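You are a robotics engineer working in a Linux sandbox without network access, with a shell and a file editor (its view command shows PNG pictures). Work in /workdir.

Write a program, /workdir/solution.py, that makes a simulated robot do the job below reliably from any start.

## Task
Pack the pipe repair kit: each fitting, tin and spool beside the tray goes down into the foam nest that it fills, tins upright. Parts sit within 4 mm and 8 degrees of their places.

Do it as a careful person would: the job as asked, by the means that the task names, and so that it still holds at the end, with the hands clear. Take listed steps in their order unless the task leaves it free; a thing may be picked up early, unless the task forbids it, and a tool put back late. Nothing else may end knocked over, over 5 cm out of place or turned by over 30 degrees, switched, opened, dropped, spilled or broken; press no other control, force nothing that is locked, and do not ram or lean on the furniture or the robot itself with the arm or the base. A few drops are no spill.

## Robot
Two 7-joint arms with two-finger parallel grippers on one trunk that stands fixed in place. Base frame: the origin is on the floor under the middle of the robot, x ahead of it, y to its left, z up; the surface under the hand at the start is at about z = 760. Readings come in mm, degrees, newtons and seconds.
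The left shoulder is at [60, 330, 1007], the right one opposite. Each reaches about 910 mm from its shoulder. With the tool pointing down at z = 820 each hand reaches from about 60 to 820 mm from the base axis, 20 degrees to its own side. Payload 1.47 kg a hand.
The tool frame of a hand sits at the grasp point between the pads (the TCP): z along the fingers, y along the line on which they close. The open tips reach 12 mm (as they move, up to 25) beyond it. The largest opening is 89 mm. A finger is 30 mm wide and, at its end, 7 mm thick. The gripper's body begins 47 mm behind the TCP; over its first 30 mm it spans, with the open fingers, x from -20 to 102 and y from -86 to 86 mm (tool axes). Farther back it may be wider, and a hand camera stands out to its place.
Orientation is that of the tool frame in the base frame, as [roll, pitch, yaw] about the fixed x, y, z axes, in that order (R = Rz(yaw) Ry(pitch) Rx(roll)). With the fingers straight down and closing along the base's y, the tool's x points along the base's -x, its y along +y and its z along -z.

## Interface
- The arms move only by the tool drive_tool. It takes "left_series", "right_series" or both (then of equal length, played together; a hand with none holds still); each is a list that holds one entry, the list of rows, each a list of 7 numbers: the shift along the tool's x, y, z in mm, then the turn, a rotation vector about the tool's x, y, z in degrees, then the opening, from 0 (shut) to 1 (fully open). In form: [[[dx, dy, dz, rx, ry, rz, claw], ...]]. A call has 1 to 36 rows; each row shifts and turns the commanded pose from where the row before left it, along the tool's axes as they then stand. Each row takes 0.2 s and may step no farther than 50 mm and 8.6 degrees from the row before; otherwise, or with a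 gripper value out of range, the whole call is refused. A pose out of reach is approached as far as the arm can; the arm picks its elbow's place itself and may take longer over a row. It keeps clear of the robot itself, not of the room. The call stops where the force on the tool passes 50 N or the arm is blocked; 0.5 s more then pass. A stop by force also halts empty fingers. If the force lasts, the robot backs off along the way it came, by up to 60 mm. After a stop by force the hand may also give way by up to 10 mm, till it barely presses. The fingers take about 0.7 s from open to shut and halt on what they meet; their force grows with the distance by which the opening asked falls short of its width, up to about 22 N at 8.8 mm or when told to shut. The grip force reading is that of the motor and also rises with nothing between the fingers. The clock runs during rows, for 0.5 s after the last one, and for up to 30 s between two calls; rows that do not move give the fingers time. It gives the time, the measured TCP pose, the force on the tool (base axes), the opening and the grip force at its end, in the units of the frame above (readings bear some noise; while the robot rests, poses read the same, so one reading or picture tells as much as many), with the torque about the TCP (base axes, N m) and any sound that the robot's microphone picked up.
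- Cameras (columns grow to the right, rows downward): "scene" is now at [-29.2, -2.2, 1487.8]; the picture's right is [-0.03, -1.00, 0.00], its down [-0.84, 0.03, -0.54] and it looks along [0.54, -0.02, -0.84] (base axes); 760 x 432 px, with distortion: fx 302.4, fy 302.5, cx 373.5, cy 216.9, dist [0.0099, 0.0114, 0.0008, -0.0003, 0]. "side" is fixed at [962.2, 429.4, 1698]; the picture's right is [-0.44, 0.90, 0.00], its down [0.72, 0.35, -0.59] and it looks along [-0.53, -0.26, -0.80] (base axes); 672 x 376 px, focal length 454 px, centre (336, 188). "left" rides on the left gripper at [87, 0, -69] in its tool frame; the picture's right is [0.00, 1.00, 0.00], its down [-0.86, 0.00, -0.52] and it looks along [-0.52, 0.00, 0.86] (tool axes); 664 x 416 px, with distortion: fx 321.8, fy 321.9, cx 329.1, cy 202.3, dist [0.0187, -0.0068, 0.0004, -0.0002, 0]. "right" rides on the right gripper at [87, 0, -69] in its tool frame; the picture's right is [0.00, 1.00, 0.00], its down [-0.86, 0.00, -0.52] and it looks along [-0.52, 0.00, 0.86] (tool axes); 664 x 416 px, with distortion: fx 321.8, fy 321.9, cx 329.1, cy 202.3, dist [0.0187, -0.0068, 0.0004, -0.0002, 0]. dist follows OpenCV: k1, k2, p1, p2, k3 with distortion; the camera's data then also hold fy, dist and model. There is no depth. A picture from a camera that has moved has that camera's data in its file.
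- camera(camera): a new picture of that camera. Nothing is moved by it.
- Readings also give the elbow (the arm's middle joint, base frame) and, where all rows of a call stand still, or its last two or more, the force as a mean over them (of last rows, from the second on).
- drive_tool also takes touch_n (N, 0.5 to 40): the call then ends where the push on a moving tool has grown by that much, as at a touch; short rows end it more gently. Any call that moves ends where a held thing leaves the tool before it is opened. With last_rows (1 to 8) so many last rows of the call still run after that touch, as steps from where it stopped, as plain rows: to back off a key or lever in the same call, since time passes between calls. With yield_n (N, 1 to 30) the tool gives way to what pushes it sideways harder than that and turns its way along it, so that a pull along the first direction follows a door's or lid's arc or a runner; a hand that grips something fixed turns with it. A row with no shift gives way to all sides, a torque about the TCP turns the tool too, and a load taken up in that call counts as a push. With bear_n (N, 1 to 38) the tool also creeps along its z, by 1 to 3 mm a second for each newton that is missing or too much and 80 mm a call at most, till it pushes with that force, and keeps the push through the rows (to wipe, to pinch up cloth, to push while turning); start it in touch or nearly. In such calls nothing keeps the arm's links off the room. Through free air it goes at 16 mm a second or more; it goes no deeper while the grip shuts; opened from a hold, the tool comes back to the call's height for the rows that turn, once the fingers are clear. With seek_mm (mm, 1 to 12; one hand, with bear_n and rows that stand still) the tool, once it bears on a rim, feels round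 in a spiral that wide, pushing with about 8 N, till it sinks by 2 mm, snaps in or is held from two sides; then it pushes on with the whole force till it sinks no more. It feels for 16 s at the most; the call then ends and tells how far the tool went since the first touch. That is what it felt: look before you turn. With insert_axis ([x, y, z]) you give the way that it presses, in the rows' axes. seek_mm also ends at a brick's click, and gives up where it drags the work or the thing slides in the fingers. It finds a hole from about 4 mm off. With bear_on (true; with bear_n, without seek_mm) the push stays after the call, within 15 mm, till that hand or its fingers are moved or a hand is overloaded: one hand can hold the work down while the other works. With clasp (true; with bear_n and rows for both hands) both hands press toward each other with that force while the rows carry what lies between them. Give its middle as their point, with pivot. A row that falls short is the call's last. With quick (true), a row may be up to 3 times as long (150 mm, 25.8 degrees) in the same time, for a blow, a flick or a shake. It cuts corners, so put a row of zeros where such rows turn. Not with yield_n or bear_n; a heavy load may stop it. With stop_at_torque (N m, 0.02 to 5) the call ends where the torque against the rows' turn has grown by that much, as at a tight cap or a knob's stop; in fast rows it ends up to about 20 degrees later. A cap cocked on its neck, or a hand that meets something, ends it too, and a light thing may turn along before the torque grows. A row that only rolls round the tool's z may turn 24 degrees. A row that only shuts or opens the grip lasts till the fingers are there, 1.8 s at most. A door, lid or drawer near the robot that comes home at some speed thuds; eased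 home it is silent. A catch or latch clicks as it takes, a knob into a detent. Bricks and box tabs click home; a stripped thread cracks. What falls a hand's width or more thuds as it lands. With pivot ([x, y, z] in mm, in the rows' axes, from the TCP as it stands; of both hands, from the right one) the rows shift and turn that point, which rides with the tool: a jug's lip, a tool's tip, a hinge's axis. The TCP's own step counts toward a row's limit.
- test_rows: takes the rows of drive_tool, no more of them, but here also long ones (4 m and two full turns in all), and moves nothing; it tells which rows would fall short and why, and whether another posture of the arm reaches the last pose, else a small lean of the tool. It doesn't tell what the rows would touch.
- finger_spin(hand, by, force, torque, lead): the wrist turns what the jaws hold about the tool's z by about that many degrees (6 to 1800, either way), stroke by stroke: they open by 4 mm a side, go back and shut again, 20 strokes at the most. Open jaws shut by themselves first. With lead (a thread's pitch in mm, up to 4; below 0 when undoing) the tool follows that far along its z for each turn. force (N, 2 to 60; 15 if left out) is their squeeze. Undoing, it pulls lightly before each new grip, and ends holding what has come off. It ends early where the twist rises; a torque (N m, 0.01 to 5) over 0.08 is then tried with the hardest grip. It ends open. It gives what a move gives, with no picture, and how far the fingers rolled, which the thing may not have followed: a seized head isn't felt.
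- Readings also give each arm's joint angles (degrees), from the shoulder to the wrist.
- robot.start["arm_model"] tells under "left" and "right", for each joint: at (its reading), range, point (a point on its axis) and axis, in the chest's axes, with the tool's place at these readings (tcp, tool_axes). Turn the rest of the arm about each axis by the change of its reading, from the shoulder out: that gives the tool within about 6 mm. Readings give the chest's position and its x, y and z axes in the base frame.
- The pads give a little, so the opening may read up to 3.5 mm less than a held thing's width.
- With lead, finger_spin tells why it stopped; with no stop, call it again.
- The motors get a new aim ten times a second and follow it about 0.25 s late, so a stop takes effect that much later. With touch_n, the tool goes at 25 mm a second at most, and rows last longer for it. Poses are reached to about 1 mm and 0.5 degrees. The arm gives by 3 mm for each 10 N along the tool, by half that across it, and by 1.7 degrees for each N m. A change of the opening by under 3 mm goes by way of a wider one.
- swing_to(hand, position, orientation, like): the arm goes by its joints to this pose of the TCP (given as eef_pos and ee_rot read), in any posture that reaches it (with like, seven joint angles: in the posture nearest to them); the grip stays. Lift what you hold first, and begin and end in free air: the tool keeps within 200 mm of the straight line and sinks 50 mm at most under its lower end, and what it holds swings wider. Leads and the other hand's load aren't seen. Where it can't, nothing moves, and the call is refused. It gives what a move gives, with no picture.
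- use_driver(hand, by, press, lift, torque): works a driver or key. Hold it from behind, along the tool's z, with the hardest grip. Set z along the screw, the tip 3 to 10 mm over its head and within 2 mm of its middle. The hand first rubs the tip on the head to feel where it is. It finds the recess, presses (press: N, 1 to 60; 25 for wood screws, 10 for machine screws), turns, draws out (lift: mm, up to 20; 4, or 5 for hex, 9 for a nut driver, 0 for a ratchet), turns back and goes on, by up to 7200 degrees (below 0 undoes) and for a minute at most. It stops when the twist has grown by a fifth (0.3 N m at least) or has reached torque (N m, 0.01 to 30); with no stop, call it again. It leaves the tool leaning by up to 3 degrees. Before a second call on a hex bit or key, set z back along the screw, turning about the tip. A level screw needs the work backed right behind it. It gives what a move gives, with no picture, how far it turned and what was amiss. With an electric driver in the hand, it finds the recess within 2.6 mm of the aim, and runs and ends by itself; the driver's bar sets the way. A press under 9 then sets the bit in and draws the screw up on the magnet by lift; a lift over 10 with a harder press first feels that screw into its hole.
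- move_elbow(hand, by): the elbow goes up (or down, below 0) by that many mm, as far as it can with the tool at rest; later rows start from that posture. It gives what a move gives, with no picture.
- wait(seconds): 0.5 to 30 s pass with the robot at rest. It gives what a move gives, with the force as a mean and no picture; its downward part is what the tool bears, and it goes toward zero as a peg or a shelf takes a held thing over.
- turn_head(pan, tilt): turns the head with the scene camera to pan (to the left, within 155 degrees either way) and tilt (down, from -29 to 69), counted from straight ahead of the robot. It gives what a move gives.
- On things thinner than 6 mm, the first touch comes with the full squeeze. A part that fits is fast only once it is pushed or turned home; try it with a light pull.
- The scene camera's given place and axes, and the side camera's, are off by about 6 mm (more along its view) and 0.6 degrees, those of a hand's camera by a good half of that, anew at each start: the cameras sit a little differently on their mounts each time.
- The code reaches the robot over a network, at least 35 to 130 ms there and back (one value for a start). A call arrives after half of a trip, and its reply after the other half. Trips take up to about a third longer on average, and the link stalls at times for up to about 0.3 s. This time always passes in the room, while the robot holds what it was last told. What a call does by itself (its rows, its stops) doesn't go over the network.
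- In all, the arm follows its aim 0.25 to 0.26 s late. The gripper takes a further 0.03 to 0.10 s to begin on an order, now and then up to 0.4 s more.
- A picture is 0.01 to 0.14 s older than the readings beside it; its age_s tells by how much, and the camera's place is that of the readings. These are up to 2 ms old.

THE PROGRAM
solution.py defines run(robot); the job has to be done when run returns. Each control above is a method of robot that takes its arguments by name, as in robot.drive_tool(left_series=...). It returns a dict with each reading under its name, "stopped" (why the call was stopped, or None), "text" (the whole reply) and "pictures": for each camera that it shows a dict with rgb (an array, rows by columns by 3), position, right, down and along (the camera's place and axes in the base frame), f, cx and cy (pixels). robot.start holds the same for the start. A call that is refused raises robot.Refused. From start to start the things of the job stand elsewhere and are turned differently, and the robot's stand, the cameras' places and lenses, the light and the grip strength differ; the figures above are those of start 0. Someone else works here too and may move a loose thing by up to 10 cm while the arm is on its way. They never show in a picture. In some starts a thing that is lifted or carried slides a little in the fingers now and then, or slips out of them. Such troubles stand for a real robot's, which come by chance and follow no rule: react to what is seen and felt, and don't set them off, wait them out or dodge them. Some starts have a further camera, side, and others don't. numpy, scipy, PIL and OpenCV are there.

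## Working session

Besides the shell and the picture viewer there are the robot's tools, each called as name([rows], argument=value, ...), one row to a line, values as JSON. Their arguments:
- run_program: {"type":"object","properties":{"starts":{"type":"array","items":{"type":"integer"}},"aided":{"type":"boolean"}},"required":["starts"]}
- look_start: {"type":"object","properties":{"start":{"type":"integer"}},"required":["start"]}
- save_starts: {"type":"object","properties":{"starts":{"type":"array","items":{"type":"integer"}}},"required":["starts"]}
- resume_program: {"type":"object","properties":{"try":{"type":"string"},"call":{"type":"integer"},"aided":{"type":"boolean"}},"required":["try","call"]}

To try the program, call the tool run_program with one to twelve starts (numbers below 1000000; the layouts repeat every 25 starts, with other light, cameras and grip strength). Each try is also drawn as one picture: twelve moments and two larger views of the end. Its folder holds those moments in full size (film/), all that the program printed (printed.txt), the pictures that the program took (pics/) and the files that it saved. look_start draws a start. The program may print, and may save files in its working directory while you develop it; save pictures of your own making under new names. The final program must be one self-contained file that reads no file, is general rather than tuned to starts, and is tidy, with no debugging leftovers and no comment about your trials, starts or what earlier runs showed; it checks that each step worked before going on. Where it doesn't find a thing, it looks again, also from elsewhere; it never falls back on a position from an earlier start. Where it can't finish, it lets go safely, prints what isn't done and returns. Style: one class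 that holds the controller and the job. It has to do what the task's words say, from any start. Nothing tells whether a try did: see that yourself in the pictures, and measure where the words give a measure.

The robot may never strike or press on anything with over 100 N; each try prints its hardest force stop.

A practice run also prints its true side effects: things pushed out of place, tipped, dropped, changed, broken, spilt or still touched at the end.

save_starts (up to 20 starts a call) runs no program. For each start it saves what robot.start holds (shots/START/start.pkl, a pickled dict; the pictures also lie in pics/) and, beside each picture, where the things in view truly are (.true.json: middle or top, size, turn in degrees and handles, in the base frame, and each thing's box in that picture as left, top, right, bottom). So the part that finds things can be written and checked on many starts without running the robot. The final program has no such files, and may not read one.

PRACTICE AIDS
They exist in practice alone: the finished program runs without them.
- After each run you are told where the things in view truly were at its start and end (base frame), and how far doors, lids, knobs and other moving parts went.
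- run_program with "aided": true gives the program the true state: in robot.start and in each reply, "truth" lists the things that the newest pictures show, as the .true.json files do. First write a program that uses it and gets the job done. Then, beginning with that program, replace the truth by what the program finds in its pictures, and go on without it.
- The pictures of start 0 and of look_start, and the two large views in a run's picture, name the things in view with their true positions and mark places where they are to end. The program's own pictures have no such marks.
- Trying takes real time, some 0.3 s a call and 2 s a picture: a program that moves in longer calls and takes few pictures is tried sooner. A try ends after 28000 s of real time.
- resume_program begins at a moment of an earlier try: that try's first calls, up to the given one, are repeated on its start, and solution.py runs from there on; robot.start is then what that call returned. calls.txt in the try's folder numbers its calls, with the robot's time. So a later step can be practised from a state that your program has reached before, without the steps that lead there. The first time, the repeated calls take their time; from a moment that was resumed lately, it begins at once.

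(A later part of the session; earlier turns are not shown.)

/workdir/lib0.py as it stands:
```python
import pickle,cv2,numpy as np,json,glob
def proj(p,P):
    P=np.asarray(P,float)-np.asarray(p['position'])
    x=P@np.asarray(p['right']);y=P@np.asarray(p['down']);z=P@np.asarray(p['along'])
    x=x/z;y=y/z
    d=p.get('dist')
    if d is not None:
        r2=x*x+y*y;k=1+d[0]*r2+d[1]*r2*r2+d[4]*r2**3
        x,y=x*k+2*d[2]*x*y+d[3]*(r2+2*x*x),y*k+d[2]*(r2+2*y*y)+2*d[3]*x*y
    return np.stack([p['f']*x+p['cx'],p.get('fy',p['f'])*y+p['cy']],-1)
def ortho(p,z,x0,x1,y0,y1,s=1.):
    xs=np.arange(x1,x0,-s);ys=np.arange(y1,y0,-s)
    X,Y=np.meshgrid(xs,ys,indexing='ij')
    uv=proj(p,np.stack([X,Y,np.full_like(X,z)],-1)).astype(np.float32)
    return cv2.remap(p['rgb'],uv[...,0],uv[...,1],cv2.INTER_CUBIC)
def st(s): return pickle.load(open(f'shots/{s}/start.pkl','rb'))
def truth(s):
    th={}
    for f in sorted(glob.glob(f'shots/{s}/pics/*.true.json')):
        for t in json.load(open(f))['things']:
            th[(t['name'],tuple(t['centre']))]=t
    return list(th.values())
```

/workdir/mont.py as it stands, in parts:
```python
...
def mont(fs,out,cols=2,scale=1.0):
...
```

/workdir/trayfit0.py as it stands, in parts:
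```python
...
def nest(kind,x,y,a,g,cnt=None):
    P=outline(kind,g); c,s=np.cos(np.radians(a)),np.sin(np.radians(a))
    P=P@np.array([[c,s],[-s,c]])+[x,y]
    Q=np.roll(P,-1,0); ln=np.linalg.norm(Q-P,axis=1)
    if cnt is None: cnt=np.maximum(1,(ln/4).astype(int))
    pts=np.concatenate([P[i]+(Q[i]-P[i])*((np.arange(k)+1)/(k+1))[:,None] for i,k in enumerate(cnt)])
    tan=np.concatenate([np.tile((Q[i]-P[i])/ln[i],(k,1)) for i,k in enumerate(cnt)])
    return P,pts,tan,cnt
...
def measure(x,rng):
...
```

View /workdir/v/a.png

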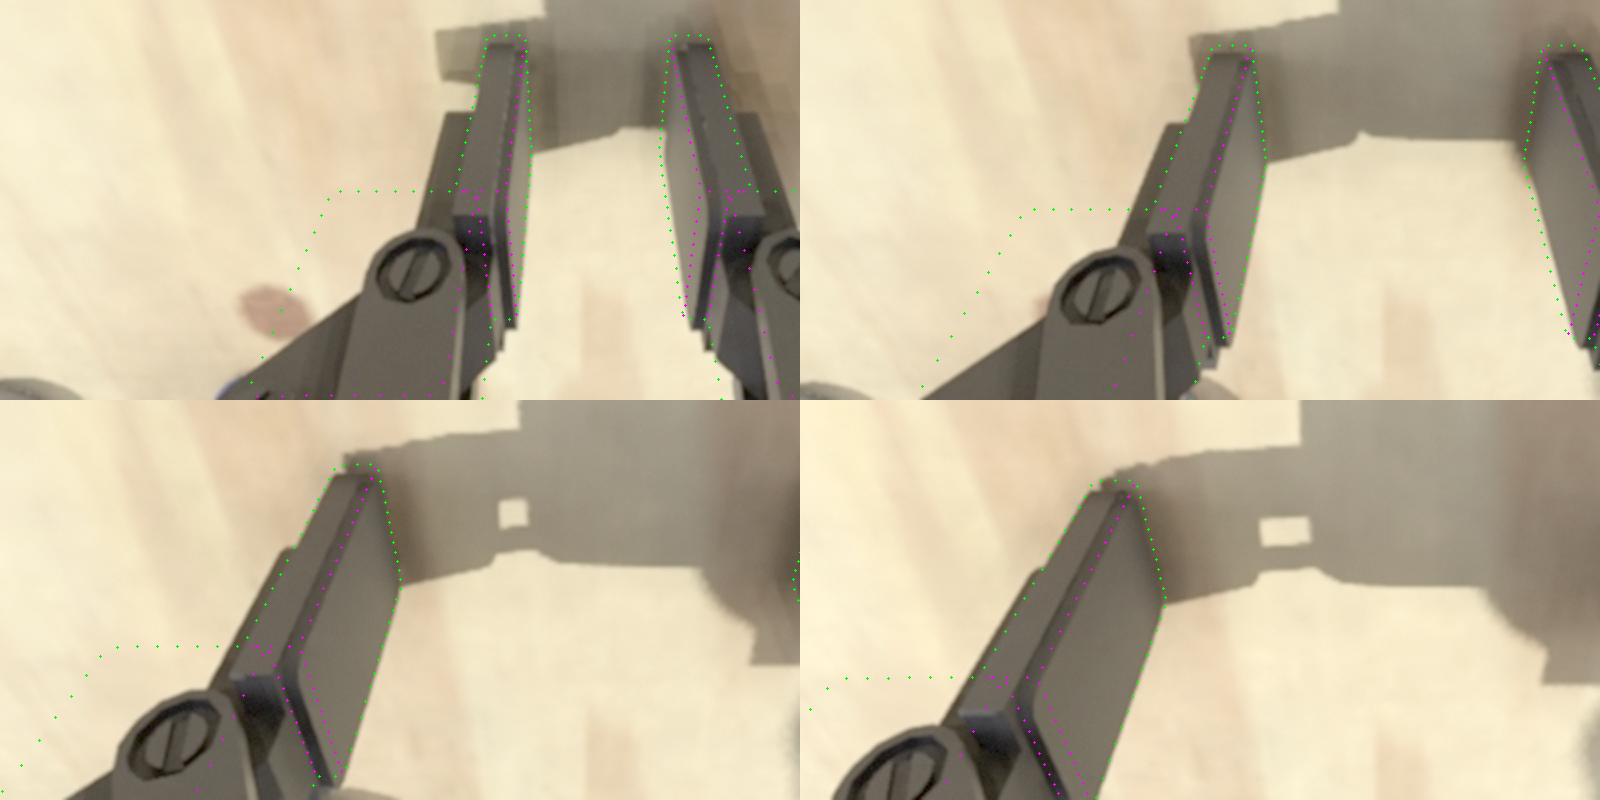

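```bash
mkdir -p /workdir/src; cd /workdir/src; cat > a_geom.py <<'E'
"""Packs the pipe repair kit: every part beside the tray goes into the foam nest that it fills.

Parts, tray and fingers are modelled as convex solids and found by fitting their outlines to the
hand cameras' pictures. Lengths are in mm, angles in degrees, poses are 4 x 4 matrices.
"""
from itertools import product
from types import SimpleNamespace as Record

import cv2
import numpy as np
from scipy.spatial import ConvexHull
from scipy.spatial.transform import Rotation

# ------------------------------------------------------------------ poses

UP = np.array([0.0, 0.0, 1.0])
inv = np.linalg.inv
norm = np.linalg.norm


def pose(at=(0, 0, 0), yaw=0.0, pitch=0.0, roll=0.0):
    T = np.eye(4)
    T[:3, :3] = Rotation.from_euler("ZYX", [yaw, pitch, roll], degrees=True).as_matrix()
    T[:3, 3] = at
    return T


def twist(step):
    """The pose of a shift followed by a rotation vector."""
    T = np.eye(4)
    T[:3, :3] = Rotation.from_rotvec(step[3:], degrees=True).as_matrix()
    T[:3, 3] = step[:3]
    return T


def untwist(T):
    return np.concatenate([T[:3, 3], Rotation.from_matrix(T[:3, :3]).as_rotvec(degrees=True)])


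def apply(T, points):
    return np.asarray(points, float) @ T[:3, :3].T + T[:3, 3]


def raised(T, by):
    return pose((0, 0, by)) @ T


def heading(vector):
    return float(np.degrees(np.arctan2(vector[1], vector[0])))


def tilt(T):
    return float(np.degrees(np.arccos(np.clip(T[2, 2], -1, 1))))


def wrap(angle):
    return (angle + 180) % 360 - 180


def unit(vectors):
    return vectors / norm(vectors, axis=-1, keepdims=True)


def ramp(x, low, high):
    return np.clip((x - low) / (high - low), 0, 1)


# ------------------------------------------------------------------ solids


def rod(axis, low, high, radius, at=(0, 0, 0), sides=32, taper=None):
    """The corners of a cylinder, cone or prism along the x, y or z axis (0, 1 or 2)."""
    a = np.radians((np.arange(sides) + 0.5) * 360 / sides)
    rings = [np.column_stack([r * np.cos(a), r * np.sin(a), np.full(sides, h)])
             for h, r in ((low, radius), (high, taper or radius))]
    return np.roll(np.concatenate(rings), axis + 1, axis=1) + at


def disc(axis, level, side, radius, at=(0, 0, 0)):
    """A round patch on a face that looks toward side (+1 or -1) of the axis."""
    return rod(axis, level - side, level + 0.02 * side, radius, at)


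def box(xs, ys, zs):
    return np.array(list(product(xs, ys, zs)), float)


def ball(radius, at):
    return np.concatenate([rod(2, -radius * np.sin(a), radius * np.sin(a), radius * np.cos(a), at, 20)
                           for a in np.radians([9, 27, 45, 68])])


def make_shape(solids):
    """Joins (material, corners) solids and strews marks along their exposed edges."""
    planes, marks = [], []
    for index, (_, corners) in enumerate(solids):
        hull = ConvexHull(corners)
        planes.append(np.unique(hull.equations.round(5), axis=0))
        for face, k in product(range(len(hull.simplices)), range(3)):
            other = hull.neighbors[face, k]
            n1, n2 = hull.equations[face, :3], hull.equations[other, :3]
            if other < face or n1 @ n2 > 0.9999:
                continue
            a, b = corners[np.delete(hull.simplices[face], k)]
            count = max(1, round(norm(b - a) / 2.5))
            marks += [[*(a + (b - a) * (i + 0.5) / count), *unit(b - a), *n1, *n2, index] for i in range(count)]
    marks = np.array(marks)
    first = np.cumsum([0] + [len(p) for p in planes[:-1]])
    planes = np.concatenate(planes)
    outside = np.maximum.reduceat(marks[:, :3] @ planes[:, :3].T + planes[:, 3], first, axis=1)
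    outside[np.arange(len(marks)), marks[:, 12].astype(int)] = 1
    marks = marks[(outside > -0.01).all(axis=1)]
    corners = np.concatenate([c for _, c in solids])
    return Record(solids=solids, planes=planes, first=first, marks=marks, corners=corners,
                  cloud=np.concatenate([corners[::2], marks[::3, :3]]),
                  centre=(corners.min(axis=0) + corners.max(axis=0)) / 2)


def first_hit(shape, eye, points, grow=0.0):
    """How far along each ray (1 at its point) the shape begins; infinite where it is missed."""
    start = shape.planes[:, :3] @ eye + shape.planes[:, 3] - grow
    slope = (points - eye) @ shape.planes[:, :3].T
    t = -start / np.where(slope == 0, 1e-12, slope)
    enter = np.maximum.reduceat(np.where(slope < 0, t, 0), shape.first, axis=1)
    leave = np.minimum.reduceat(np.where(slope >= 0, t, np.inf), shape.first, axis=1)
    return np.where(enter < leave, enter, np.inf).min(axis=1)


def outline(shape, T, eye):
    """The edges seen from eye: points, outward normals, and which lie against the background."""
    eye = apply(inv(T), eye)
    m = shape.marks
    front1, front2 = (((eye - m[:, :3]) * m[:, k:k + 3]).sum(axis=1) > 0 for k in (6, 9))
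    sharp = (m[:, 6:9] * m[:, 9:12]).sum(axis=1) < 0.8
    keep = (front1 != front2) | (front1 & front2 & sharp)
    m, rim = m[keep], (front1 != front2)[keep]
    keep = first_hit(shape, eye, m[:, :3], -0.15) > 0.997
    m, rim = m[keep], rim[keep]
    normals = unit(np.cross(m[:, 3:6], eye - m[:, :3]))
    normals *= np.where((normals * (m[:, 6:9] + m[:, 9:12])).sum(axis=1) < 0, -1, 1)[:, None]
    outer = rim & np.isinf(first_hit(shape, eye, m[:, :3] + 0.8 * normals))
    return apply(T, m[:, :3]), normals @ T[:3, :3].T, outer


# ------------------------------------------------------------------ the kit

TABLE = 760.0
NEST_FLOOR, FOAM_TOP = 8.0, 23.0          # above the table
TRAY_HALF, TRAY_RIM = (132.0, 204.0), 4.0
PIPE, BORE, ARM = 16.7, 13.3, 38.0        # the slip fittings' radii and the length of their arms
AXLE = (0, 0, PIPE)


def make_kind(name, solids, nest, grips, turns, flip=None):
    """A part's frame has its origin under the part and z up, as it sits in its nest.

    nest: the outline of the nest, counter-clockwise.
    grips: (x, y, closing direction, width, height of the fingertips), all from above.
    turns: how often the part repeats in a turn about z (0: round).
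    flip: the heading of a level axis about which half a turn leaves the part the same.
    """
    shape = make_shape(solids)
    middle = pose((0, 0, shape.centre[2]))
    flipped = None if flip is None else middle @ pose(yaw=flip, roll=180) @ pose(yaw=-flip) @ inv(middle)
    return Record(name=name, shape=shape, nest=np.array(nest, float), grips=grips, turns=turns, flipped=flipped,
                  height=shape.corners[:, 2].max(), radius=norm(shape.corners - shape.centre, axis=1).max())


def circle(radius, sides=48):
    return rod(2, 0, 1, radius, sides=sides)[:sides, :2]


def tin(label, radius, shoulder, lid, top):
    return [(label, rod(2, 0, shoulder, radius)), ("pale", disc(2, shoulder, 1, radius - 1.5)),
            ("pale", disc(2, 0, -1, radius - 1.5)), ("pale", rod(2, shoulder - 1, top, lid))]


def sockets(*ends):
    return [("any", disc(axis, ARM * side, side, BORE, AXLE)) for axis, side in ends]


def make_kinds():
    r, a = PIPE + 1, ARM + 1
    bend = [(a, -r), (a, r), (r, r), (r, a), (-r, a)]
    valve_side = [(44.2, -18), (44.2, 18), (18.3, 18), (18.3, 21.8), (-18.3, 21.8), (-18.3, 18)]
    kinds = [
        make_kind("cap", [("pale", np.concatenate([rod(2, 0, 23.5, 13.5), rod(2, 23.5, 26.5, 13.5, taper=12.0)[32:]]))],
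                  circle(15.0), [(0, 0, 0, 27, 11)], 0),
        make_kind("spool", [("blue", rod(2, 0, 23, 29)), ("pale", disc(2, 23, 1, 27)), ("pale", disc(2, 0, -1, 27)),
                            ("any", disc(2, 23.02, 1, 14.5)), ("any", disc(2, -0.02, -1, 14.5))],
                  circle(30.15), [(0, 0, 0, 58, 9)], 0, flip=0),
        make_kind("plug", [("brass", rod(2, 0, 13, 17.3, sides=6)), ("brass", rod(2, 12, 31, 13.3, taper=12.5))],
                  circle(18.7, 6), [(0, 0, 0, 26, 15)], 6),
        make_kind("elbow", [("pale", rod(0, 0, ARM, PIPE, AXLE)), ("pale", rod(1, 0, ARM, PIPE, AXLE)),
                            ("pale", ball(PIPE, AXLE))] + sockets((0, 1), (1, 1)),
                  bend + [(-r, -r)], [(10.65, 7, 0, 54.7, 11), (7, 10.65, 90, 54.7, 11)], 1, flip=45),
        make_kind("tee", [("pale", rod(0, -ARM, ARM, PIPE, AXLE)), ("pale", rod(1, 0, ARM, PIPE, AXLE))]
                  + sockets((0, 1), (0, -1), (1, 1)),
                  bend + [(-r, r), (-a, r), (-a, -r)], [(0, 10.65, 90, 54.7, 11), (0, 2, 0, 76, 11)], 1, flip=90),
        make_kind("cross", [("pale", rod(0, -ARM, ARM, PIPE, AXLE)), ("pale", rod(1, -ARM, ARM, PIPE, AXLE))]
                  + sockets((0, 1), (0, -1), (1, 1), (1, -1)),
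                  bend + [(-r, r)] + [(-x, -y) for x, y in bend + [(-r, r)]],
                  [(0, 0, 0, 76, 11), (0, 0, 90, 76, 11)], 4, flip=0),
        make_kind("valve", [("pale", rod(0, -43, 43, 17, (0, 0, 21))), ("pale", rod(0, -17, 17, 21, (0, 0, 21))),
                            ("pale", rod(2, 30, 47, 9.5)), ("red", rod(2, 46, 55, 11)),
                            ("red", box((-31.5, 31.5), (-4.2, 4.2), (52, 60)))],
                  valve_side + [(-x, -y) for x, y in valve_side], [(0, 0, 90, 42, 14)], 2),
        make_kind("coupling", [("pale", rod(2, 0, 54, PIPE)), ("any", disc(2, 54, 1, BORE)),
                               ("any", disc(2, 0, -1, BORE))], circle(17.8), [(0, 0, 0, 33.4, 26)], 0, flip=0),
        make_kind("primer tin", tin("purple", 21, 53.5, 12.8, 65), circle(22.1), [(0, 0, 0, 42, 26)], 0),
        make_kind("cement tin", tin("orange", 25.4, 61, 15.4, 73), circle(26.5), [(0, 0, 0, 50.8, 32)], 0),
    ]
    return {kind.name: kind for kind in kinds}


KINDS = make_kinds()
NESTS = [(KINDS[name], pose((x, y, NEST_FLOOR), yaw)) for name, x, y, yaw in (
    ("cap", -50, -149, 0), ("cap", -101, -145, 0), ("cap", -78, -183, 0),
    ("spool", 90, -157, 0), ("spool", 12, -157, 0), ("plug", -46, -102, 30), ("plug", -99, -99, 30),
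    ("elbow", -95.6, 58.1, -90), ("elbow", -95.6, -44.1, 0), ("tee", 22.4, 50, 90), ("tee", -1.6, -50, -90),
    ("cross", 8.4, 150, 0), ("valve", -82.8, 141.2, 90),
    ("coupling", 92, 35, 0), ("coupling", 92, -21, 0), ("coupling", 92, -77, 0),
    ("primer tin", 92, 94, 0), ("cement tin", 92, 161, 0))]


def level(corners, height):
    return np.column_stack([corners, np.full(len(corners), height)])


def rectangle(half_x, half_y):
    return np.array([(half_x, -half_y), (half_x, half_y), (-half_x, half_y), (-half_x, -half_y)])


def border(corners):
    """Points along a level, counter-clockwise polygon, with its direction at each."""
    points, tangents = [], []
    for a, b in zip(corners, np.roll(corners, -1, axis=0)):
        count = max(1, int(norm(b - a) / 4))
        points += [a + (b - a) * (i + 1) / (count + 1) for i in range(count)]
        tangents += [unit(b - a)] * count
    return np.array(points), np.array(tangents)


NEST_EDGES = [apply(T, level(kind.nest, 0)) for kind, T in NESTS]
NEST_MARKS = [border(edge) for edge in NEST_EDGES]
FOAM_EDGE = level(rectangle(TRAY_HALF[0] - TRAY_RIM, TRAY_HALF[1] - TRAY_RIM), FOAM_TOP)
RIM_MARKS = border(FOAM_EDGE[::-1])
TRAY_BOX = np.concatenate([level(rectangle(*TRAY_HALF), z) for z in (0, FOAM_TOP)])
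NEST_DEPTH = FOAM_TOP - NEST_FLOOR

# ------------------------------------------------------------------ the gripper

FULL_OPENING = 89.0


def tip_length(opening):
    """How far the fingertips reach beyond the TCP."""
    return float(np.interp(opening, [0, 15, 27, 40, 53, 65, 77, 89], [24.5, 25.2, 25.1, 24.2, 22.6, 20.1, 16.6, 12.4]))


def finger_boxes(opening):
    """(x, y, z) ranges, in the tool frame, of the pad, its back and the knuckle of the +y finger."""
    y, tip = opening / 2, tip_length(opening)
    return [((-15, 15), (y, y + 7), (tip - 38, tip)), ((-12, 12), (y, y + 14), (tip - 45, tip - 17)),
            ((-18, 18), (y + 2, y + 22), (tip - 60, tip - 40)), ((-18, 18), (y + 2, y + 44), (-77, tip - 55))]


def finger_shape(opening):
    return make_shape([("dark", box(*b) * (1, side, 1)) for b in finger_boxes(opening) for side in (1, -1)])


def hand_gap(tool, opening, points):
    """The least distance from the points to the hand and to the space that it sweeps coming down."""
    p = apply(inv(tool), points)
    p[:, 1] = abs(p[:, 1])
    boxes = finger_boxes(opening) + [((-22, 104), (0, 30), (-77, -47)), ((-45, 104), (0, 60), (-200, -77))]
    low = np.array([(x[0], y[0], -400) for x, y, _ in boxes])
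    high = np.array([(x[1], y[1], z[1]) for x, y, z in boxes])
    beyond = np.maximum(low - p[:, None], p[:, None] - high)
    return float((norm(np.maximum(beyond, 0), axis=2) + np.minimum(beyond.max(axis=2), 0)).min())


E
cat > b_vision.py <<'E'
# ------------------------------------------------------------------ pictures

UNKNOWN, WOOD, DARK, FLOOR, RIM = range(5)      # what a pixel shows if no part is in the way


def make_view(picture, mount=np.eye(4)):
    """A picture with its camera's pose (corrected by mount) and the channels that the fits use."""
    given = np.eye(4)
    given[:3] = np.column_stack([picture[key] for key in ("right", "down", "along", "position")])
    given[:3, :3] = Rotation.from_matrix(given[:3, :3]).as_matrix()
    smooth = cv2.GaussianBlur(np.asarray(picture["rgb"], np.float32), (0, 0), 0.8)
    r, g, b = cv2.split(smooth)
    log_r, log_g, log_b = cv2.split(np.log(smooth + 4))
    focal = np.array([picture["f"], picture.get("fy", picture["f"])])
    return Record(given=given, T=given @ mount, focal=focal, centre=np.array([picture["cx"], picture["cy"]]),
                  dist=np.array(picture.get("dist", np.zeros(5)), float), size=r.shape, fingers=None,
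                  tint=cv2.merge([log_r - log_g, log_b - (log_r + log_g) / 2, (log_r + log_g + log_b) / 3]),
                  signal=cv2.merge([(r + g + b) / 3, 2.5 * (b - (r + g) / 2), 1.5 * (r - g)]), warmth=r - b)


def project(view, points):
    q = (np.asarray(points, float) - view.T[:3, 3]) @ view.T[:3, :3]
    depth = np.maximum(q[..., 2], 1.0)
    x, y = q[..., 0] / depth, q[..., 1] / depth
    k1, k2, p1, p2, k3 = view.dist
    r2 = x * x + y * y
    k, lens = 1 + k1 * r2 + k2 * r2 ** 2 + k3 * r2 ** 3, r2 < 3
    u = np.where(lens, x * k + 2 * p1 * x * y + p2 * (r2 + 2 * x * x), x)
    v = np.where(lens, y * k + p1 * (r2 + 2 * y * y) + 2 * p2 * x * y, y)
    return np.stack([u, v], axis=-1) * view.focal + view.centre


def unproject(view, pixel, height):
    """The point at that height which the pixel shows."""
    xy = (np.asarray(pixel, float) - view.centre) / view.focal
    ray = view.T[:3, :3] @ np.append(xy / (1 + view.dist[0] * (xy @ xy)), 1)
    return view.T[:3, 3] + ray * (height - view.T[2, 3]) / min(ray[2], -1e-3)


def pixel_size(view, point):
    return float(max((point - view.T[:3, 3]) @ view.T[:3, 2], 20.0) / view.focal[0])


def in_picture(view, pixels, margin=3):
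    return ((pixels >= margin) & (pixels <= np.array(view.size[::-1]) - 1 - margin)).all(axis=-1)


def sample(image, pixels):
    """The image at a (rows, columns, 2) array of pixel positions."""
    return cv2.remap(image, np.clip(pixels, -1e4, 1e4).astype(np.float32), None, cv2.INTER_LINEAR,
                     borderMode=cv2.BORDER_REPLICATE)


def paint(image, pixels, value, convex=True):
    corners = np.round(np.clip(pixels, -2e4, 2e4) * 16).astype(np.int32)
    cv2.fillPoly(image, [cv2.convexHull(corners) if convex else corners], value, shift=4)
    return image


def grown(mask, pixels):
    size = 2 * max(1, round(pixels)) + 1
    return cv2.dilate(mask.astype(np.uint8), cv2.getStructuringElement(cv2.MORPH_ELLIPSE, (size, size))) > 0


def silhouette(view, things):
    """The pixels that the (shape, pose) pairs cover."""
    mask = np.zeros(view.size, np.uint8)
    for shape, T in things:
        if (apply(T, shape.centre) - view.T[:3, 3]) @ view.T[:3, 2] > 40:
            for _, corners in shape.solids:
                paint(mask, project(view, apply(T, corners)), 1)
    return mask > 0


def plan_view(view, image, grid):
    """The image at the points of a level grid, and which of them it shows."""
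    pixels = project(view, grid)
    seen = in_picture(view, pixels)
    if view.fingers is not None:
        seen &= sample(view.finger_mask.astype(np.float32), pixels) == 0
    return sample(image, pixels), seen


def read_colours(view, wood, tray, table):
    """Adds to the view how well each pixel matches each material and how unlike its background it is."""
    red, blue, light = cv2.split(view.tint - np.float32(wood))
    match = {"blue": ramp(blue, 0.45, 0.6) * ramp(-red, 0.1, 0.2),
             "purple": ramp(blue, 0.2, 0.35) * ramp(red, 0.05, 0.15),
             "orange": ramp(red, 0.25, 0.4) * ramp(-blue, 0.1, 0.3),
             "red": ramp(red, 0.45, 0.65),
             "brass": ramp(-blue, 0.17, 0.3) * ramp(red, 0.45, 0.35)}
    coloured = np.max(list(match.values()), axis=0)
    pale = ramp(blue, 0.07, 0.15)
    dark = ramp(light, -0.6, -1.0) * (1 - coloured)
    view.woody = 1 - np.maximum(coloured, pale)

    ground = np.full(view.size, UNKNOWN, np.uint8)
    paint(ground, project(view, table[(table - view.T[:3, 3]) @ view.T[:3, 2] > 30]), WOOD)
    paint(ground, project(view, apply(tray, TRAY_BOX + 1.5 * np.sign(TRAY_BOX) * (1, 1, 0))), RIM)
    paint(ground, project(view, apply(tray, FOAM_EDGE)), DARK)
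    floors, mouths = np.zeros((2, *view.size), np.uint8)
    for edge in NEST_EDGES:
        paint(floors, project(view, apply(tray, edge)), 1, convex=False)
        paint(mouths, project(view, apply(tray, edge + NEST_DEPTH * UP)), 1, convex=False)
    ground[grown(floors & mouths, 2)] = FLOOR
    ground[view.finger_mask] = DARK
    view.ground = ground

    usual = np.choose(ground, [0.5, view.woody, dark, np.maximum(match["brass"], dark),
                               np.maximum(ramp(red, 0.15, 0.3), dark)]).astype(np.float32)
    view.unusual = 1 - usual
    match["pale"] = pale * (1 - coloured) * np.where(ground > WOOD, 1 - dark, 1)
    for label in ("purple", "orange"):
        match[label] = np.maximum(match[label], 0.7 * (1 - coloured) * ramp(light, -1.3, -1.0))
    match["brass"] = np.maximum(match["brass"], 0.7 * match["pale"] * ramp(light, -0.2, 0.0))
    view.evidence = {name: ((m - usual - 0.5 * (1 - m) * (1 - usual)) * (ground != UNKNOWN)).astype(np.float32)
                     for name, m in match.items()}


# ------------------------------------------------------------------ fitting outlines


def profiles(view, points, normals, reach):
    """Pixel positions across each edge, half a pixel apart, and the mm per step."""
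    pixels = project(view, points)
    across = project(view, points + 0.1 * normals) - pixels
    steps = np.arange(-2 * reach - 4, 2 * reach + 5)
    return pixels[:, None] + 0.5 * steps[:, None] * unit(across)[:, None], steps, 0.05 / norm(across, axis=1)


def strongest(slope, merit, steps, reach):
    """For each profile, the step of the best peak of slope near the middle, and its merit."""
    peak = (slope >= np.roll(slope, 1, axis=1)) & (slope > np.roll(slope, -1, axis=1)) & (abs(steps) <= 2 * reach)
    best = (merit * peak * np.exp(-0.5 * (steps / (1.2 * reach)) ** 2)).argmax(axis=1).clip(1, len(steps) - 2)
    rows = np.arange(len(best))
    a, b, c = (slope[rows, best + k] for k in (-1, 0, 1))
    fine = np.clip(0.5 * (a - c) / np.minimum(a - 2 * b + c, -1e-6), -0.5, 0.5)
    return steps[best] + fine, (merit * peak)[rows, best]


def edge_record(points, normals, shift, step, merit, outer):
    """Edges with how far along its normal each was seen (in mm and in pixels) and how clearly."""
    return Record(points=points, normals=normals, offset=shift * step, pixels=shift / 2, scale=2 * step,
                  merit=merit, outer=outer)


def part_edges(view, shape, T, reach):
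    eye = view.T[:3, 3]
    points, normals, outer = outline(shape, T, eye)
    keep = in_picture(view, project(view, points))
    if view.fingers is not None:
        back = inv(view.tool)
        keep &= first_hit(view.fingers, apply(back, eye), apply(back, points), 0.3) > 0.99
    shown = keep.sum() / max(len(keep), 1)
    if keep.sum() < 8:
        return None
    points, normals, outer = points[keep], normals[keep], outer[keep]
    pixels, steps, step = profiles(view, points, normals, reach)
    signal, unusual = sample(view.signal, pixels), sample(view.unusual, pixels)
    slope = norm(np.roll(signal, 1, axis=1) - np.roll(signal, -1, axis=1), axis=2)
    strength = slope ** 2 / (slope ** 2 + (2.5 + 0.025 * signal[..., 0]) ** 2)
    contrast = np.roll(unusual, 4, axis=1) - np.roll(unusual, -4, axis=1)
    merit = strength * np.where(outer[:, None], np.clip(0.45 + contrast, 0.1, 1), 0.5)
    shift, merit = strongest(slope, merit, steps, reach)
    edges = edge_record(points, normals, shift, step, merit, outer)
    edges.shown = shown
    return edges


def tray_edges(view, tray, hidden, reach):
    """The borders of the nests' yellow floors, as far as the foam lets them be seen, and of the red rim."""
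    eye = apply(inv(tray), view.T[:3, 3])
    found = [RIM_MARKS]
    for edge, (points, tangents) in zip(NEST_EDGES, NEST_MARKS):
        polygon = edge[:, :2].astype(np.float32)
        for z, other in ((NEST_FLOOR, FOAM_TOP), (FOAM_TOP, NEST_FLOOR)):
            here = level(points[:, :2], z)
            there = eye + (here - eye) * (other - eye[2]) / (z - eye[2])
            open_ = np.array([cv2.pointPolygonTest(polygon, (x, y), True) > 2.5 for x, y, _ in there])
            found.append((here[open_], tangents[open_]))
    points, tangents = (np.concatenate(column) for column in zip(*found))
    normals = unit(np.cross(eye - points, tangents)) * -1
    points, normals = apply(tray, points), normals @ tray[:3, :3].T
    pixels = project(view, points)
    keep = in_picture(view, pixels, reach + 3) & (sample(hidden.astype(np.float32), pixels[None])[0] == 0)
    if keep.sum() < 8:
        return None
    points, normals = points[keep], normals[keep]
    pixels, steps, step = profiles(view, points, normals, reach)
    warmth = sample(view.warmth, pixels)
    slope = np.roll(warmth, 1, axis=1) - np.roll(warmth, -1, axis=1)
    foam_beyond = ramp(np.roll(warmth, -7, axis=1) / np.maximum(np.roll(warmth, 4, axis=1), 1), 0.6, 0.4)
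    shift, merit = strongest(slope, ramp(slope, 2, 8) * foam_beyond, steps, reach)
    return edge_record(points, normals, shift, step, merit, np.ones(len(points), bool))


def levers(edges, frame):
    """How far each edge moves along its normal for a unit of each component of a twist in frame."""
    normals = edges.normals @ frame[:3, :3]
    return np.hstack([normals, np.radians(np.cross(apply(inv(frame), edges.points), normals))])


def solve(lever, edges, reach, drift, spread):
    """The robust least-squares step; drift (the way gone so far) is held back within spread."""
    offset, scale, merit = (np.concatenate([getattr(e, key) for e in edges]) for key in ("offset", "scale", "merit"))
    step, prior = np.zeros(len(drift)), 1 / np.square(spread)
    for width in np.geomspace(reach, max(0.6, reach / 4), 4):
        weight = merit / (1 + ((offset - lever @ step) / scale / width) ** 2) ** 2 / (1.5 * scale) ** 2
        step = np.linalg.solve(lever.T @ (lever * weight[:, None]) + np.diag(prior),
                               lever.T @ (weight * offset) - prior * drift)
    return step


def support(edges):
    """The share of the outline that lies on clear edges of the picture."""
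    good = [(e.merit * ramp(abs(e.pixels), 2.0 + 0.3 / e.scale, 0.8 + 0.3 / e.scale))[e.outer] for e in edges]
    return float(np.concatenate(good).mean()) if sum(map(len, good)) else 0.0


def align(measure, T, frame, spread, reaches):
    """Moves T by twists in frame till the edges that measure(T, reach) finds lie on the model's."""
    moved = np.eye(4)
    for reach in reaches:
        edges = [e for e in measure(frame @ moved @ inv(frame) @ T, reach) if e is not None]
        if not edges:
            return T, 0.0
        lever = np.concatenate([levers(e, frame @ pose(moved[:3, 3])) for e in edges])
        step = solve(lever, edges, reach, untwist(moved), np.asarray(spread, float))
        moved = pose(moved[:3, 3]) @ twist(step) @ pose(-moved[:3, 3]) @ moved
    T = frame @ moved @ inv(frame) @ T
    return T, support([e for e in measure(T, 3) if e is not None])


RESTING = (20, 20, 0.05, 0.05, 0.05, 30)        # spread of a thing that lies on a level surface


def fit_part(views, kind, T, spread=RESTING, frame=None, reaches=(6, 4, 3, 2)):
    if frame is None:
        frame = pose(apply(T, kind.shape.centre))
    return align(lambda T, reach: [part_edges(v, kind.shape, T, reach) for v in views], T, frame, spread, reaches)


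def stencil(view, kind, T, origin, size, shrink):
    """For each material, the pixels of a reduced window in which the part shows it."""
    solids = [(material, apply(T, corners)) for material, corners in kind.shape.solids]
    solids.sort(key=lambda solid: -norm(solid[1].mean(axis=0) - view.T[:3, 3]))
    names = sorted({material for material, _ in solids})
    canvas = np.zeros(size, np.uint8)
    for material, corners in solids:
        paint(canvas, (project(view, corners) - origin + 0.5) / shrink - 0.5, names.index(material) + 1)
    return {name: canvas == k + 1 for k, name in enumerate(names) if name != "any"}


def colour_fit(view, kind, T):
    """The mean evidence (-1 to 1) that the pixels which the part would cover show its materials."""
    values = [view.evidence[name][mask & ~view.finger_mask & (view.ground != UNKNOWN)]
              for name, mask in stencil(view, kind, T, np.zeros(2), view.size, 1).items()]
    values = np.concatenate(values)
    return float(values.mean()) if len(values) else 0.0


def guess_poses(view, taken, seed, guesses):
    """Slides each (kind, pose at the origin) over the picture round seed; gives the best places first."""
    centre = unproject(view, seed, TABLE + 20)
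    mm = pixel_size(view, centre)
    shrink = max(1, round(1.4 / mm))
    half, slide = int(62 / mm / shrink), int(24 / mm / shrink)
    origin = np.round(seed).astype(int) - (half + slide) * shrink
    span = 2 * (half + slide) * shrink
    shift = np.float32([[1, 0, -origin[0]], [0, 1, -origin[1]]])
    windows = {}
    for name, evidence in view.evidence.items():
        window = cv2.warpAffine(np.where(taken, np.minimum(evidence, -0.2), evidence), shift, (span, span))
        windows[name] = cv2.resize(window, (span // shrink,) * 2, interpolation=cv2.INTER_AREA)
    ranked = []
    for kind, rest in guesses:
        middle = apply(rest, kind.shape.centre)
        T = pose(unproject(view, seed, middle[2]) - middle) @ rest
        masks = stencil(view, kind, T, origin + slide * shrink, (2 * half, 2 * half), shrink)
        score = sum(cv2.matchTemplate(windows[name], mask.astype(np.float32), cv2.TM_CCORR)
                    for name, mask in masks.items())
        _, best, _, where = cv2.minMaxLoc(score)
        place = unproject(view, seed + (np.array(where) - slide) * shrink, middle[2])
        ranked.append((best, kind, pose(place - middle) @ rest))
    return sorted(ranked, key=lambda guess: -guess[0])


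def upright_guesses(kind, height=TABLE):
    yaws = np.arange(0, 360 / kind.turns, 15) if kind.turns else [0]
    return [(kind, pose((0, 0, height), yaw)) for yaw in yaws]


def identify(view, taken, seed, guesses):
    """The part that best explains the pixels round seed: kind, pose and the quality of the fit."""
    ranked, tried, best = guess_poses(view, taken, seed, guesses), [], None
    for score, kind, T in ranked:
        if score <= 0.6 * ranked[0][0] or len(tried) == 6:
            break
        if tried.count(kind.name) < 2:
            tried.append(kind.name)
            T, edges = fit_part([view], kind, T)
            quality = judge(view, kind, T, edges)
            rank = quality + 0.5 * score / ranked[0][0]
            if best is None or rank > best[0]:
                best = rank, Record(kind=kind, T=T, quality=quality)
    return best and best[1]


def judge(view, kind, T, edges):
    return 0.6 * edges + 0.4 * colour_fit(view, kind, T)


def blobs(view, mask):
    """The middles and areas (mm^2) of the mask's patches that are large enough for a part, largest first."""
    solid = cv2.morphologyEx(mask.astype(np.uint8), cv2.MORPH_OPEN, np.ones((3, 3), np.uint8))
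    count, labels, stats, middles = cv2.connectedComponentsWithStats(cv2.morphologyEx(
        solid, cv2.MORPH_CLOSE, np.ones((5, 5), np.uint8)))
    found = []
    for k in range(1, count):
        area = stats[k, cv2.CC_STAT_AREA] * pixel_size(view, unproject(view, middles[k], TABLE + 20)) ** 2
        if area > 200:
            found.append(Record(area=area, middle=middles[k], mask=labels == k))
    return sorted(found, key=lambda blob: -blob.area)


E
cat > ../t1.py <<'E'
import sys,time,pickle
exec(open('src/a_geom.py').read()+open('src/b_vision.py').read())
from lib0 import truth,st
np.set_printoptions(suppress=True,precision=2,linewidth=160)
NM={'cement tin':'cement tin','primer tin':'primer tin','slip coupling':'coupling','thread tape spool':'spool','slip cross':'cross','slip tee':'tee','red-handled valve':'valve','slip elbow':'elbow','brass hex plug':'plug','pipe end cap':'cap'}
def mkview(p,l,h,mount):
    v=make_view(p,mount)
    v.tool=pose(l[h+'_eef_pos'],*l[h+'_ee_rot'][::-1]);v.fingers=finger_shape(l[h+'_width'])
    m=np.zeros(v.size,np.uint8)
    for _,c in v.fingers.solids: paint(m,project(v,apply(v.tool,c)),1)
    v.finger_mask=grown(m,2)
    return v
def draw(v,rgb,things,edges=None):
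    im=np.ascontiguousarray(rgb[:,:,::-1])
    for k,T in things:
        pts,n,o=outline(k.shape,T,v.T[:3,3])
        for a,b in zip(project(v,pts),o): cv2.circle(im,tuple(np.round(a).astype(int)),0,(0,255,0) if b else (255,0,255),-1)
    return im
if __name__=='__main__':
    L=pickle.load(open('runs/004_start0/log.pkl','rb'))
    M={h:twist(m) for h,m in zip(('left','right'),pickle.load(open('mount0.pkl','rb')))}
    tray=pose((467.8,71.4,760))
    table=level(np.array([(x,y) for x in np.arange(215,781,15) for y in np.arange(-700,561,15)]),760)
    T=truth(0);ims=[]
    G=[g for k in KINDS.values() for g in upright_guesses(k)]
    for c,tag,p,l,t in L:
        if tag in ('touch',''): continue
        v=mkview(p,l,c,M[c])
        if tag=='tray':
            t0=time.time()
            Tt,s=align(lambda T,r:[tray_edges(v,T,v.finger_mask,r)],tray,tray,RESTING,(5,3,2))
            e=tray_edges(v,Tt,v.finger_mask,4);rim=(abs(apply(inv(Tt),e.points))[:,:2]>[127.9,199.9]).any(1)&(e.merit>.5)
            print('tray',untwist(Tt),round(s,2),rim.sum(),np.percentile(e.offset[rim],[10,50,90]) if rim.any() else '',time.time()-t0);continue
        grid=np.stack(np.meshgrid(np.arange(240,720,5.),np.arange(-520,520,5.),indexing='ij')+(np.full((96,208),760.),),-1)
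        F,seen=plan_view(v,v.tint,grid);seen&=(abs(apply(inv(tray),grid))[...,:2]>[150,220]).any(-1)
        wood=np.median(F[seen],0);wood[2]=np.percentile(F[seen][:,2],70)
        t0=time.time()
        read_colours(v,wood,tray,table)
        taken=np.zeros(v.size,bool);found=[];out=[]
        for b in blobs(v,(v.unusual>.5)&(v.ground==WOOD)):
            r=identify(v,taken,b.middle,G)
            if r is None: continue
            cc=apply(r.T,r.kind.shape.centre);t=min(T,key=lambda t:norm(np.array(t['centre'][:2])-cc[:2]))
            d=cc[:2]-t['centre'][:2];dy=wrap((heading(r.T[:,0])-t['yaw'])*r.kind.turns)/max(1,r.kind.turns)
            out.append('%s%s %.2f (%.1f %.1f %.1f)'%(r.kind.name,'' if NM[t['name']]==r.kind.name else '!!',r.quality,*d,dy))
            found.append((r.kind,r.T))
        print(tag[:8],wood,'%.1fs'%(time.time()-t0),'; '.join(out))
        if tag=='survey': ims+=[draw(v,p['rgb'],found)]
    from mont import mont
    mont(ims,'v/a.png',3,.8)
E
cd ..; python3 t1.py | cut -c1-330 | head -48
```

```text
tray [469.4   71.24 760.01  -0.    -0.    -0.01] 0.66 235 [-2.21 -0.38  1.85] 0.04507946968078613
tray [468.55  71.27 760.     0.    -0.     0.02] 0.7 100 [-1.36  1.3   1.57] 0.03552818298339844
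tray [469.42  71.16 760.     0.    -0.01  -0.06] 0.74 59 [-0.38 -0.24  1.27] 0.032209157943725586
tray [469.15  71.45 760.01  -0.02  -0.02   0.03] 0.74 64 [-0.44 -0.31  1.53] 0.035097360610961914
tray [469.53  71.36 760.01   0.    -0.01  -0.03] 0.77 84 [-0.8  -0.52 -0.24] 0.03534531593322754
tray [468.1   71.58 760.01   0.02  -0.03   0.  ] 0.73 111 [-1.32  0.32  0.86] 0.03884696960449219
tray [469.15  71.82 760.01  -0.02  -0.02  -0.14] 0.59 169 [-0.38  0.05  1.7 ] 0.03576779365539551
survey [ 0.11 -0.33  5.33] 1.9s spool 0.87 (0.2 -0.9 0.0); tee 0.92 (-0.5 0.6 -0.1); valve 0.78 (-1.3 0.2 0.1); cement tin 0.69 (2.2 -2.4 0.0); coupling 0.83 (-0.7 0.0 0.0); cap!! 0.86 (6.1 88.0 0.0); plug 0.65 (-1.7 1.1 6.5)
survey [ 0.1  -0.33  5.33] 1.8s valve 0.62 (-1.3 -0.3 0.5); tee 0.91 (-0.7 -0.1 -0.3); spool 0.88 (0.6 -0.3 0.0); elbow!! 0.75 (27.3 6.7 -22.6); cap!! 0.75 (9.7 16.1 0.0); cap!! 0.79 (6.0 86.9 0.0)
survey [ 0.09 -0.32  5.31] 0.8s cross 0.89 (-0.5 -0.0 0.2); cement tin 0.83 (-0.7 0.9 0.0); spool 0.80 (-0.6 -0.5 0.0)
survey [ 0.1  -0.33  5.28] 1.2s cross 0.95 (-0.7 -0.3 0.1); cement tin 0.65 (-0.0 0.4 0.0); elbow 0.85 (-0.3 0.2 0.2); cap!! 0.60 (11.3 7.8 0.0); cap!! 0.65 (-2.2 2.3 0.0)
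cement t [ 0.09 -0.32  5.36] 0.6s elbow!! 0.59 (4.4 6.6 14.8); cement tin 0.75 (-0.1 0.4 0.0); cap!! 0.21 (-37.0 56.2 0.0)
cement t [ 0.1  -0.33  5.36] 1.2s cross 0.87 (-1.0 0.1 0.0); cement tin 0.78 (-0.7 -0.0 0.0); spool 0.87 (-1.8 -0.7 0.0); cap!! 0.57 (-11.2 -19.9 0.0); cap!! 0.43 (7.6 86.7 0.0)
cement t [ 0.1  -0.33  5.31] 0.8s cement tin 0.74 (0.1 0.3 0.0); spool 0.87 (-0.6 -1.0 0.0); elbow!! 0.43 (-34.7 14.3 -85.8)
slip cou [ 0.1  -0.32  5.37] 1.2s cross 0.71 (-0.1 0.1 -0.0); elbow!! 0.48 (-2.7 -12.7 78.8); cap!! 0.57 (-1.5 27.3 0.0); cement tin 0.24 (3.1 5.6 0.0); cap!! 0.62 (6.9 87.3 0.0)
slip cou [ 0.11 -0.33  5.29] 0.9s cap!! 0.59 (-27.9 -7.6 0.0); cement tin 0.28 (-3.7 2.2 0.0); cap!! 0.44 (-14.4 -11.3 0.0); cap!! 0.50 (-9.8 11.9 0.0); cap!! 0.55 (7.5 87.6 0.0)
slip cou [ 0.1  -0.33  5.35] 1.0s tee 0.72 (-0.4 0.2 -0.6); coupling 0.86 (-0.3 -0.7 0.0); coupling!! 0.63 (-16.8 -12.5 0.0)
thread t [ 0.1  -0.32  5.3 ] 0.6s spool 0.81 (0.4 0.0 0.0); coupling!! 0.69 (9.2 -17.0 0.0); cap!! 0.41 (5.8 85.9 0.0)
thread t [ 0.09 -0.31  5.34] 0.9s elbow!! 0.61 (-0.2 11.7 0.4); spool 0.81 (0.0 -0.5 0.0); cap!! 0.48 (6.4 85.9 0.0); cement tin!! 0.18 (-18.5 19.2 0.0)
thread t [ 0.11 -0.34  5.28] 0.4s spool 0.81 (0.2 -0.5 0.0); cap!! 0.82 (6.0 86.6 0.0)
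slip cro [ 0.1  -0.33  5.3 ] 0.3s cross 0.91 (-0.4 0.4 -0.0)
slip cro [ 0.1  -0.33  5.24] 0.6s cross 0.92 (-0.9 -0.7 0.0); cap!! 0.36 (-51.1 -2.8 0.0)
slip cro [ 0.1  -0.33  5.25] 0.9s cement tin 0.64 (-0.7 -3.4 0.0); cross 0.94 (-0.2 -0.7 0.0); tee!! 0.34 (-41.4 -14.8 39.4); spool 0.93 (-0.7 -1.8 0.0)
slip tee [ 0.1  -0.32  5.32] 0.7s valve 0.44 (-1.9 2.2 -5.6); tee 0.90 (-0.6 0.6 -0.2); plug 0.90 (-1.0 2.5 -2.1)
slip tee [ 0.1  -0.32  5.21] 0.9s tee 0.89 (-0.5 0.1 -0.3); valve 0.60 (-5.8 0.2 1.6); spool 0.81 (0.2 -1.5 0.0); cap!! 0.77 (6.3 88.3 0.0); cap!! 0.68 (-4.1 -0.8 0.0)
slip tee [ 0.1  -0.33  5.25] 1.1s tee 0.93 (0.0 0.0 -0.3); spool 0.84 (0.9 -2.1 0.0); elbow!! 0.68 (19.6 4.0 -89.3); cap!! 0.65 (-19.6 -13.2 0.0)
red-hand [ 0.11 -0.31  5.29] 0.9s valve 0.61 (-3.6 0.0 0.2); tee 0.96 (10.7 10.3 -90.2); elbow!! 0.33 (-98.5 45.1 58.6)
red-hand [ 0.1  -0.32  5.32] 1.1s valve 0.66 (-1.5 -0.3 2.1); tee 0.89 (-0.1 0.0 -0.2); cap!! 0.61 (5.9 89.4 0.0); cap!! 0.50 (-69.6 30.4 0.0)
red-hand [ 0.1  -0.32  5.31] 1.1s valve 0.58 (-0.6 -1.0 4.0); tee 0.81 (-0.2 0.5 0.1); plug 0.74 (0.4 0.1 0.4); cap!! 0.80 (5.8 87.4 0.0); cap!! 0.73 (-1.6 3.1 0.0)
tray [469.13  71.88 760.01   0.01  -0.     0.05] 0.64 227 [-2.55 -0.37  1.77] 0.05521130561828613
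tray [467.76  71.77 760.01  -0.    -0.01  -0.  ] 0.62 93 [-1.37  1.79  2.12] 0.0438694953918457
tray [468.77  71.67 760.    -0.    -0.02  -0.07] 0.74 62 [-0.53 -0.45 -0.29] 0.052397966384887695
tray [468.27  71.78 760.02  -0.02  -0.02   0.04] 0.78 57 [-0.57 -0.51 -0.38] 0.052547454833984375
tray [468.31  71.96 760.01  -0.    -0.02   0.06] 0.72 117 [-2.36 -0.56 -0.36] 0.05423688888549805
tray [467.46  71.85 760.01   0.    -0.01  -0.01] 0.71 122 [-2.81  0.73  1.04] 0.05219531059265137
tray [469.05  71.39 760.     0.01  -0.01   0.02] 0.84 215 [-1.69 -0.03  1.48] 0.05236673355102539
survey [ 0.04 -0.24  5.25] 2.5s tee 0.92 (-0.7 -0.0 -0.5); tee 0.86 (-0.4 0.4 0.4); valve 0.66 (-0.8 1.0 0.2); spool 0.86 (-0.8 2.2 0.0); plug 0.61 (0.5 -1.7 -9.7); plug 0.84 (-1.4 -0.7 -0.2); cap!! 0.74 (3.4 21.3 0.0); cap!! 0.72 (-59.2 25.1 0.0); cap 0.62 (8.9 10.8 0.0); primer tin!! 0.33 (7.0 6.2 0.0); coupling!! 0.65 (-0.9 -
survey [ 0.04 -0.22  5.38] 2.2s tee!! 0.26 (-22.0 59.3 -109.2); tee 0.93 (-0.1 0.2 0.6); elbow 0.95 (-0.8 -0.4 -0.3); cap!! 0.52 (-60.8 21.2 0.0); plug 0.76 (-1.8 -0.5 -2.9); cap 0.82 (9.7 -2.4 0.0); cap!! 0.40 (8.6 8.2 0.0); plug 0.96 (-0.8 -0.6 0.3)
survey [ 0.04 -0.24  5.35] 1.6s tee!! 0.37 (-3.0 73.1 -3.1); tee 0.94 (-0.1 0.0 0.7); elbow 0.91 (-0.1 -0.1 -0.8); primer tin 0.90 (-0.5 0.2 0.0); coupling 0.62 (-1.0 0.3 0.0); cap 0.83 (-0.3 0.2 0.0)
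survey [ 0.04 -0.25  5.36] 2.0s tee 0.93 (-0.6 0.1 0.7); primer tin 0.83 (-1.0 0.4 0.0); spool 0.88 (-1.6 1.7 0.0); elbow 0.97 (-0.3 0.6 -0.6); cross 0.83 (0.1 -1.5 1.0); cap!! 0.75 (6.8 -21.2 0.0); cap!! 0.28 (1.2 14.9 0.0); cap 0.63 (-0.5 -0.4 0.0)
primer t [ 0.04 -0.22  5.24] 1.4s spool 0.72 (-2.0 1.9 0.0); primer tin 0.81 (-1.0 0.0 0.0); tee!! 0.66 (113.4 66.4 -3.0); tee 0.57 (-10.6 0.8 2.9); cap 0.64 (-0.0 -0.3 0.0); tee!! 0.52 (88.0 67.2 0.8); cap!! 0.39 (12.9 71.1 0.0)
primer t [ 0.05 -0.23  5.25] 1.5s valve!! 0.44 (52.7 56.4 0.4); cross!! 0.54 (9.6 -0.3 0.6); primer tin 0.81 (-1.0 -0.3 0.0); valve!! 0.20 (37.9 12.8 23.8); tee!! 0.37 (100.0 68.7 -2.9); cap!! 0.62 (-12.1 3.0 0.0)
primer t [ 0.04 -0.22  5.26] 1.0s primer tin 0.85 (-0.7 -0.3 0.0); elbow 0.71 (-1.5 -11.6 3.4); tee 0.54 (-12.6 -4.1 0.5); cap 0.67 (0.5 0.5 0.0); cap!! 0.47 (-35.4 -0.6 0.0)
slip cou [ 0.05 -0.23  5.18] 0.7s spool 0.77 (-0.9 0.9 0.0); tee!! 0.65 (65.6 69.6 -3.1); elbow!! 0.88 (-0.7 11.1 0.4)
slip cou [ 0.05 -0.21  5.21] 0.9s tee!! 0.55 (10.9 74.6 -3.0); primer tin 0.71 (-1.6 -1.1 0.0); elbow!! 0.62 (-0.6 9.6 0.4); cap 0.80 (-0.1 0.7 0.0); plug 0.96 (-2.9 -1.3 1.1)
slip cou [ 0.05 -0.23  5.22] 1.6s elbow!! 0.34 (-18.6 92.5 -139.7); spool 0.82 (-0.2 0.5 0.0); primer tin 0.69 (-1.1 1.3 0.0); cap!! 0.61 (-0.9 -28.9 0.0); cap!! 0.58 (-19.9 -2.4 0.0); cap 0.80 (-0.2 2.1 0.0); elbow!! 0.34 (-21.6 92.8 -137.4); elbow!! 0.38 (5.8 65.1 115.1)
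thread t [ 0.04 -0.22  5.25] 0.6s spool 0.78 (-0.9 0.4 0.0); tee 0.96 (10.6 10.6 -89.5); plug 0.95 (-2.0 -0.1 0.3)
thread t [ 0.04 -0.22  5.25] 1.4s tee!! 0.57 (32.5 62.8 -110.0); tee 0.87 (-0.6 -0.1 0.5); spool 0.81 (-0.7 0.4 0.0); coupling 0.77 (-1.1 0.0 0.0); plug 0.87 (-1.0 -0.6 0.2); coupling!! 0.87 (-4.6 12.1 0.0); cap 0.70 (-0.6 -0.5 0.0)
```

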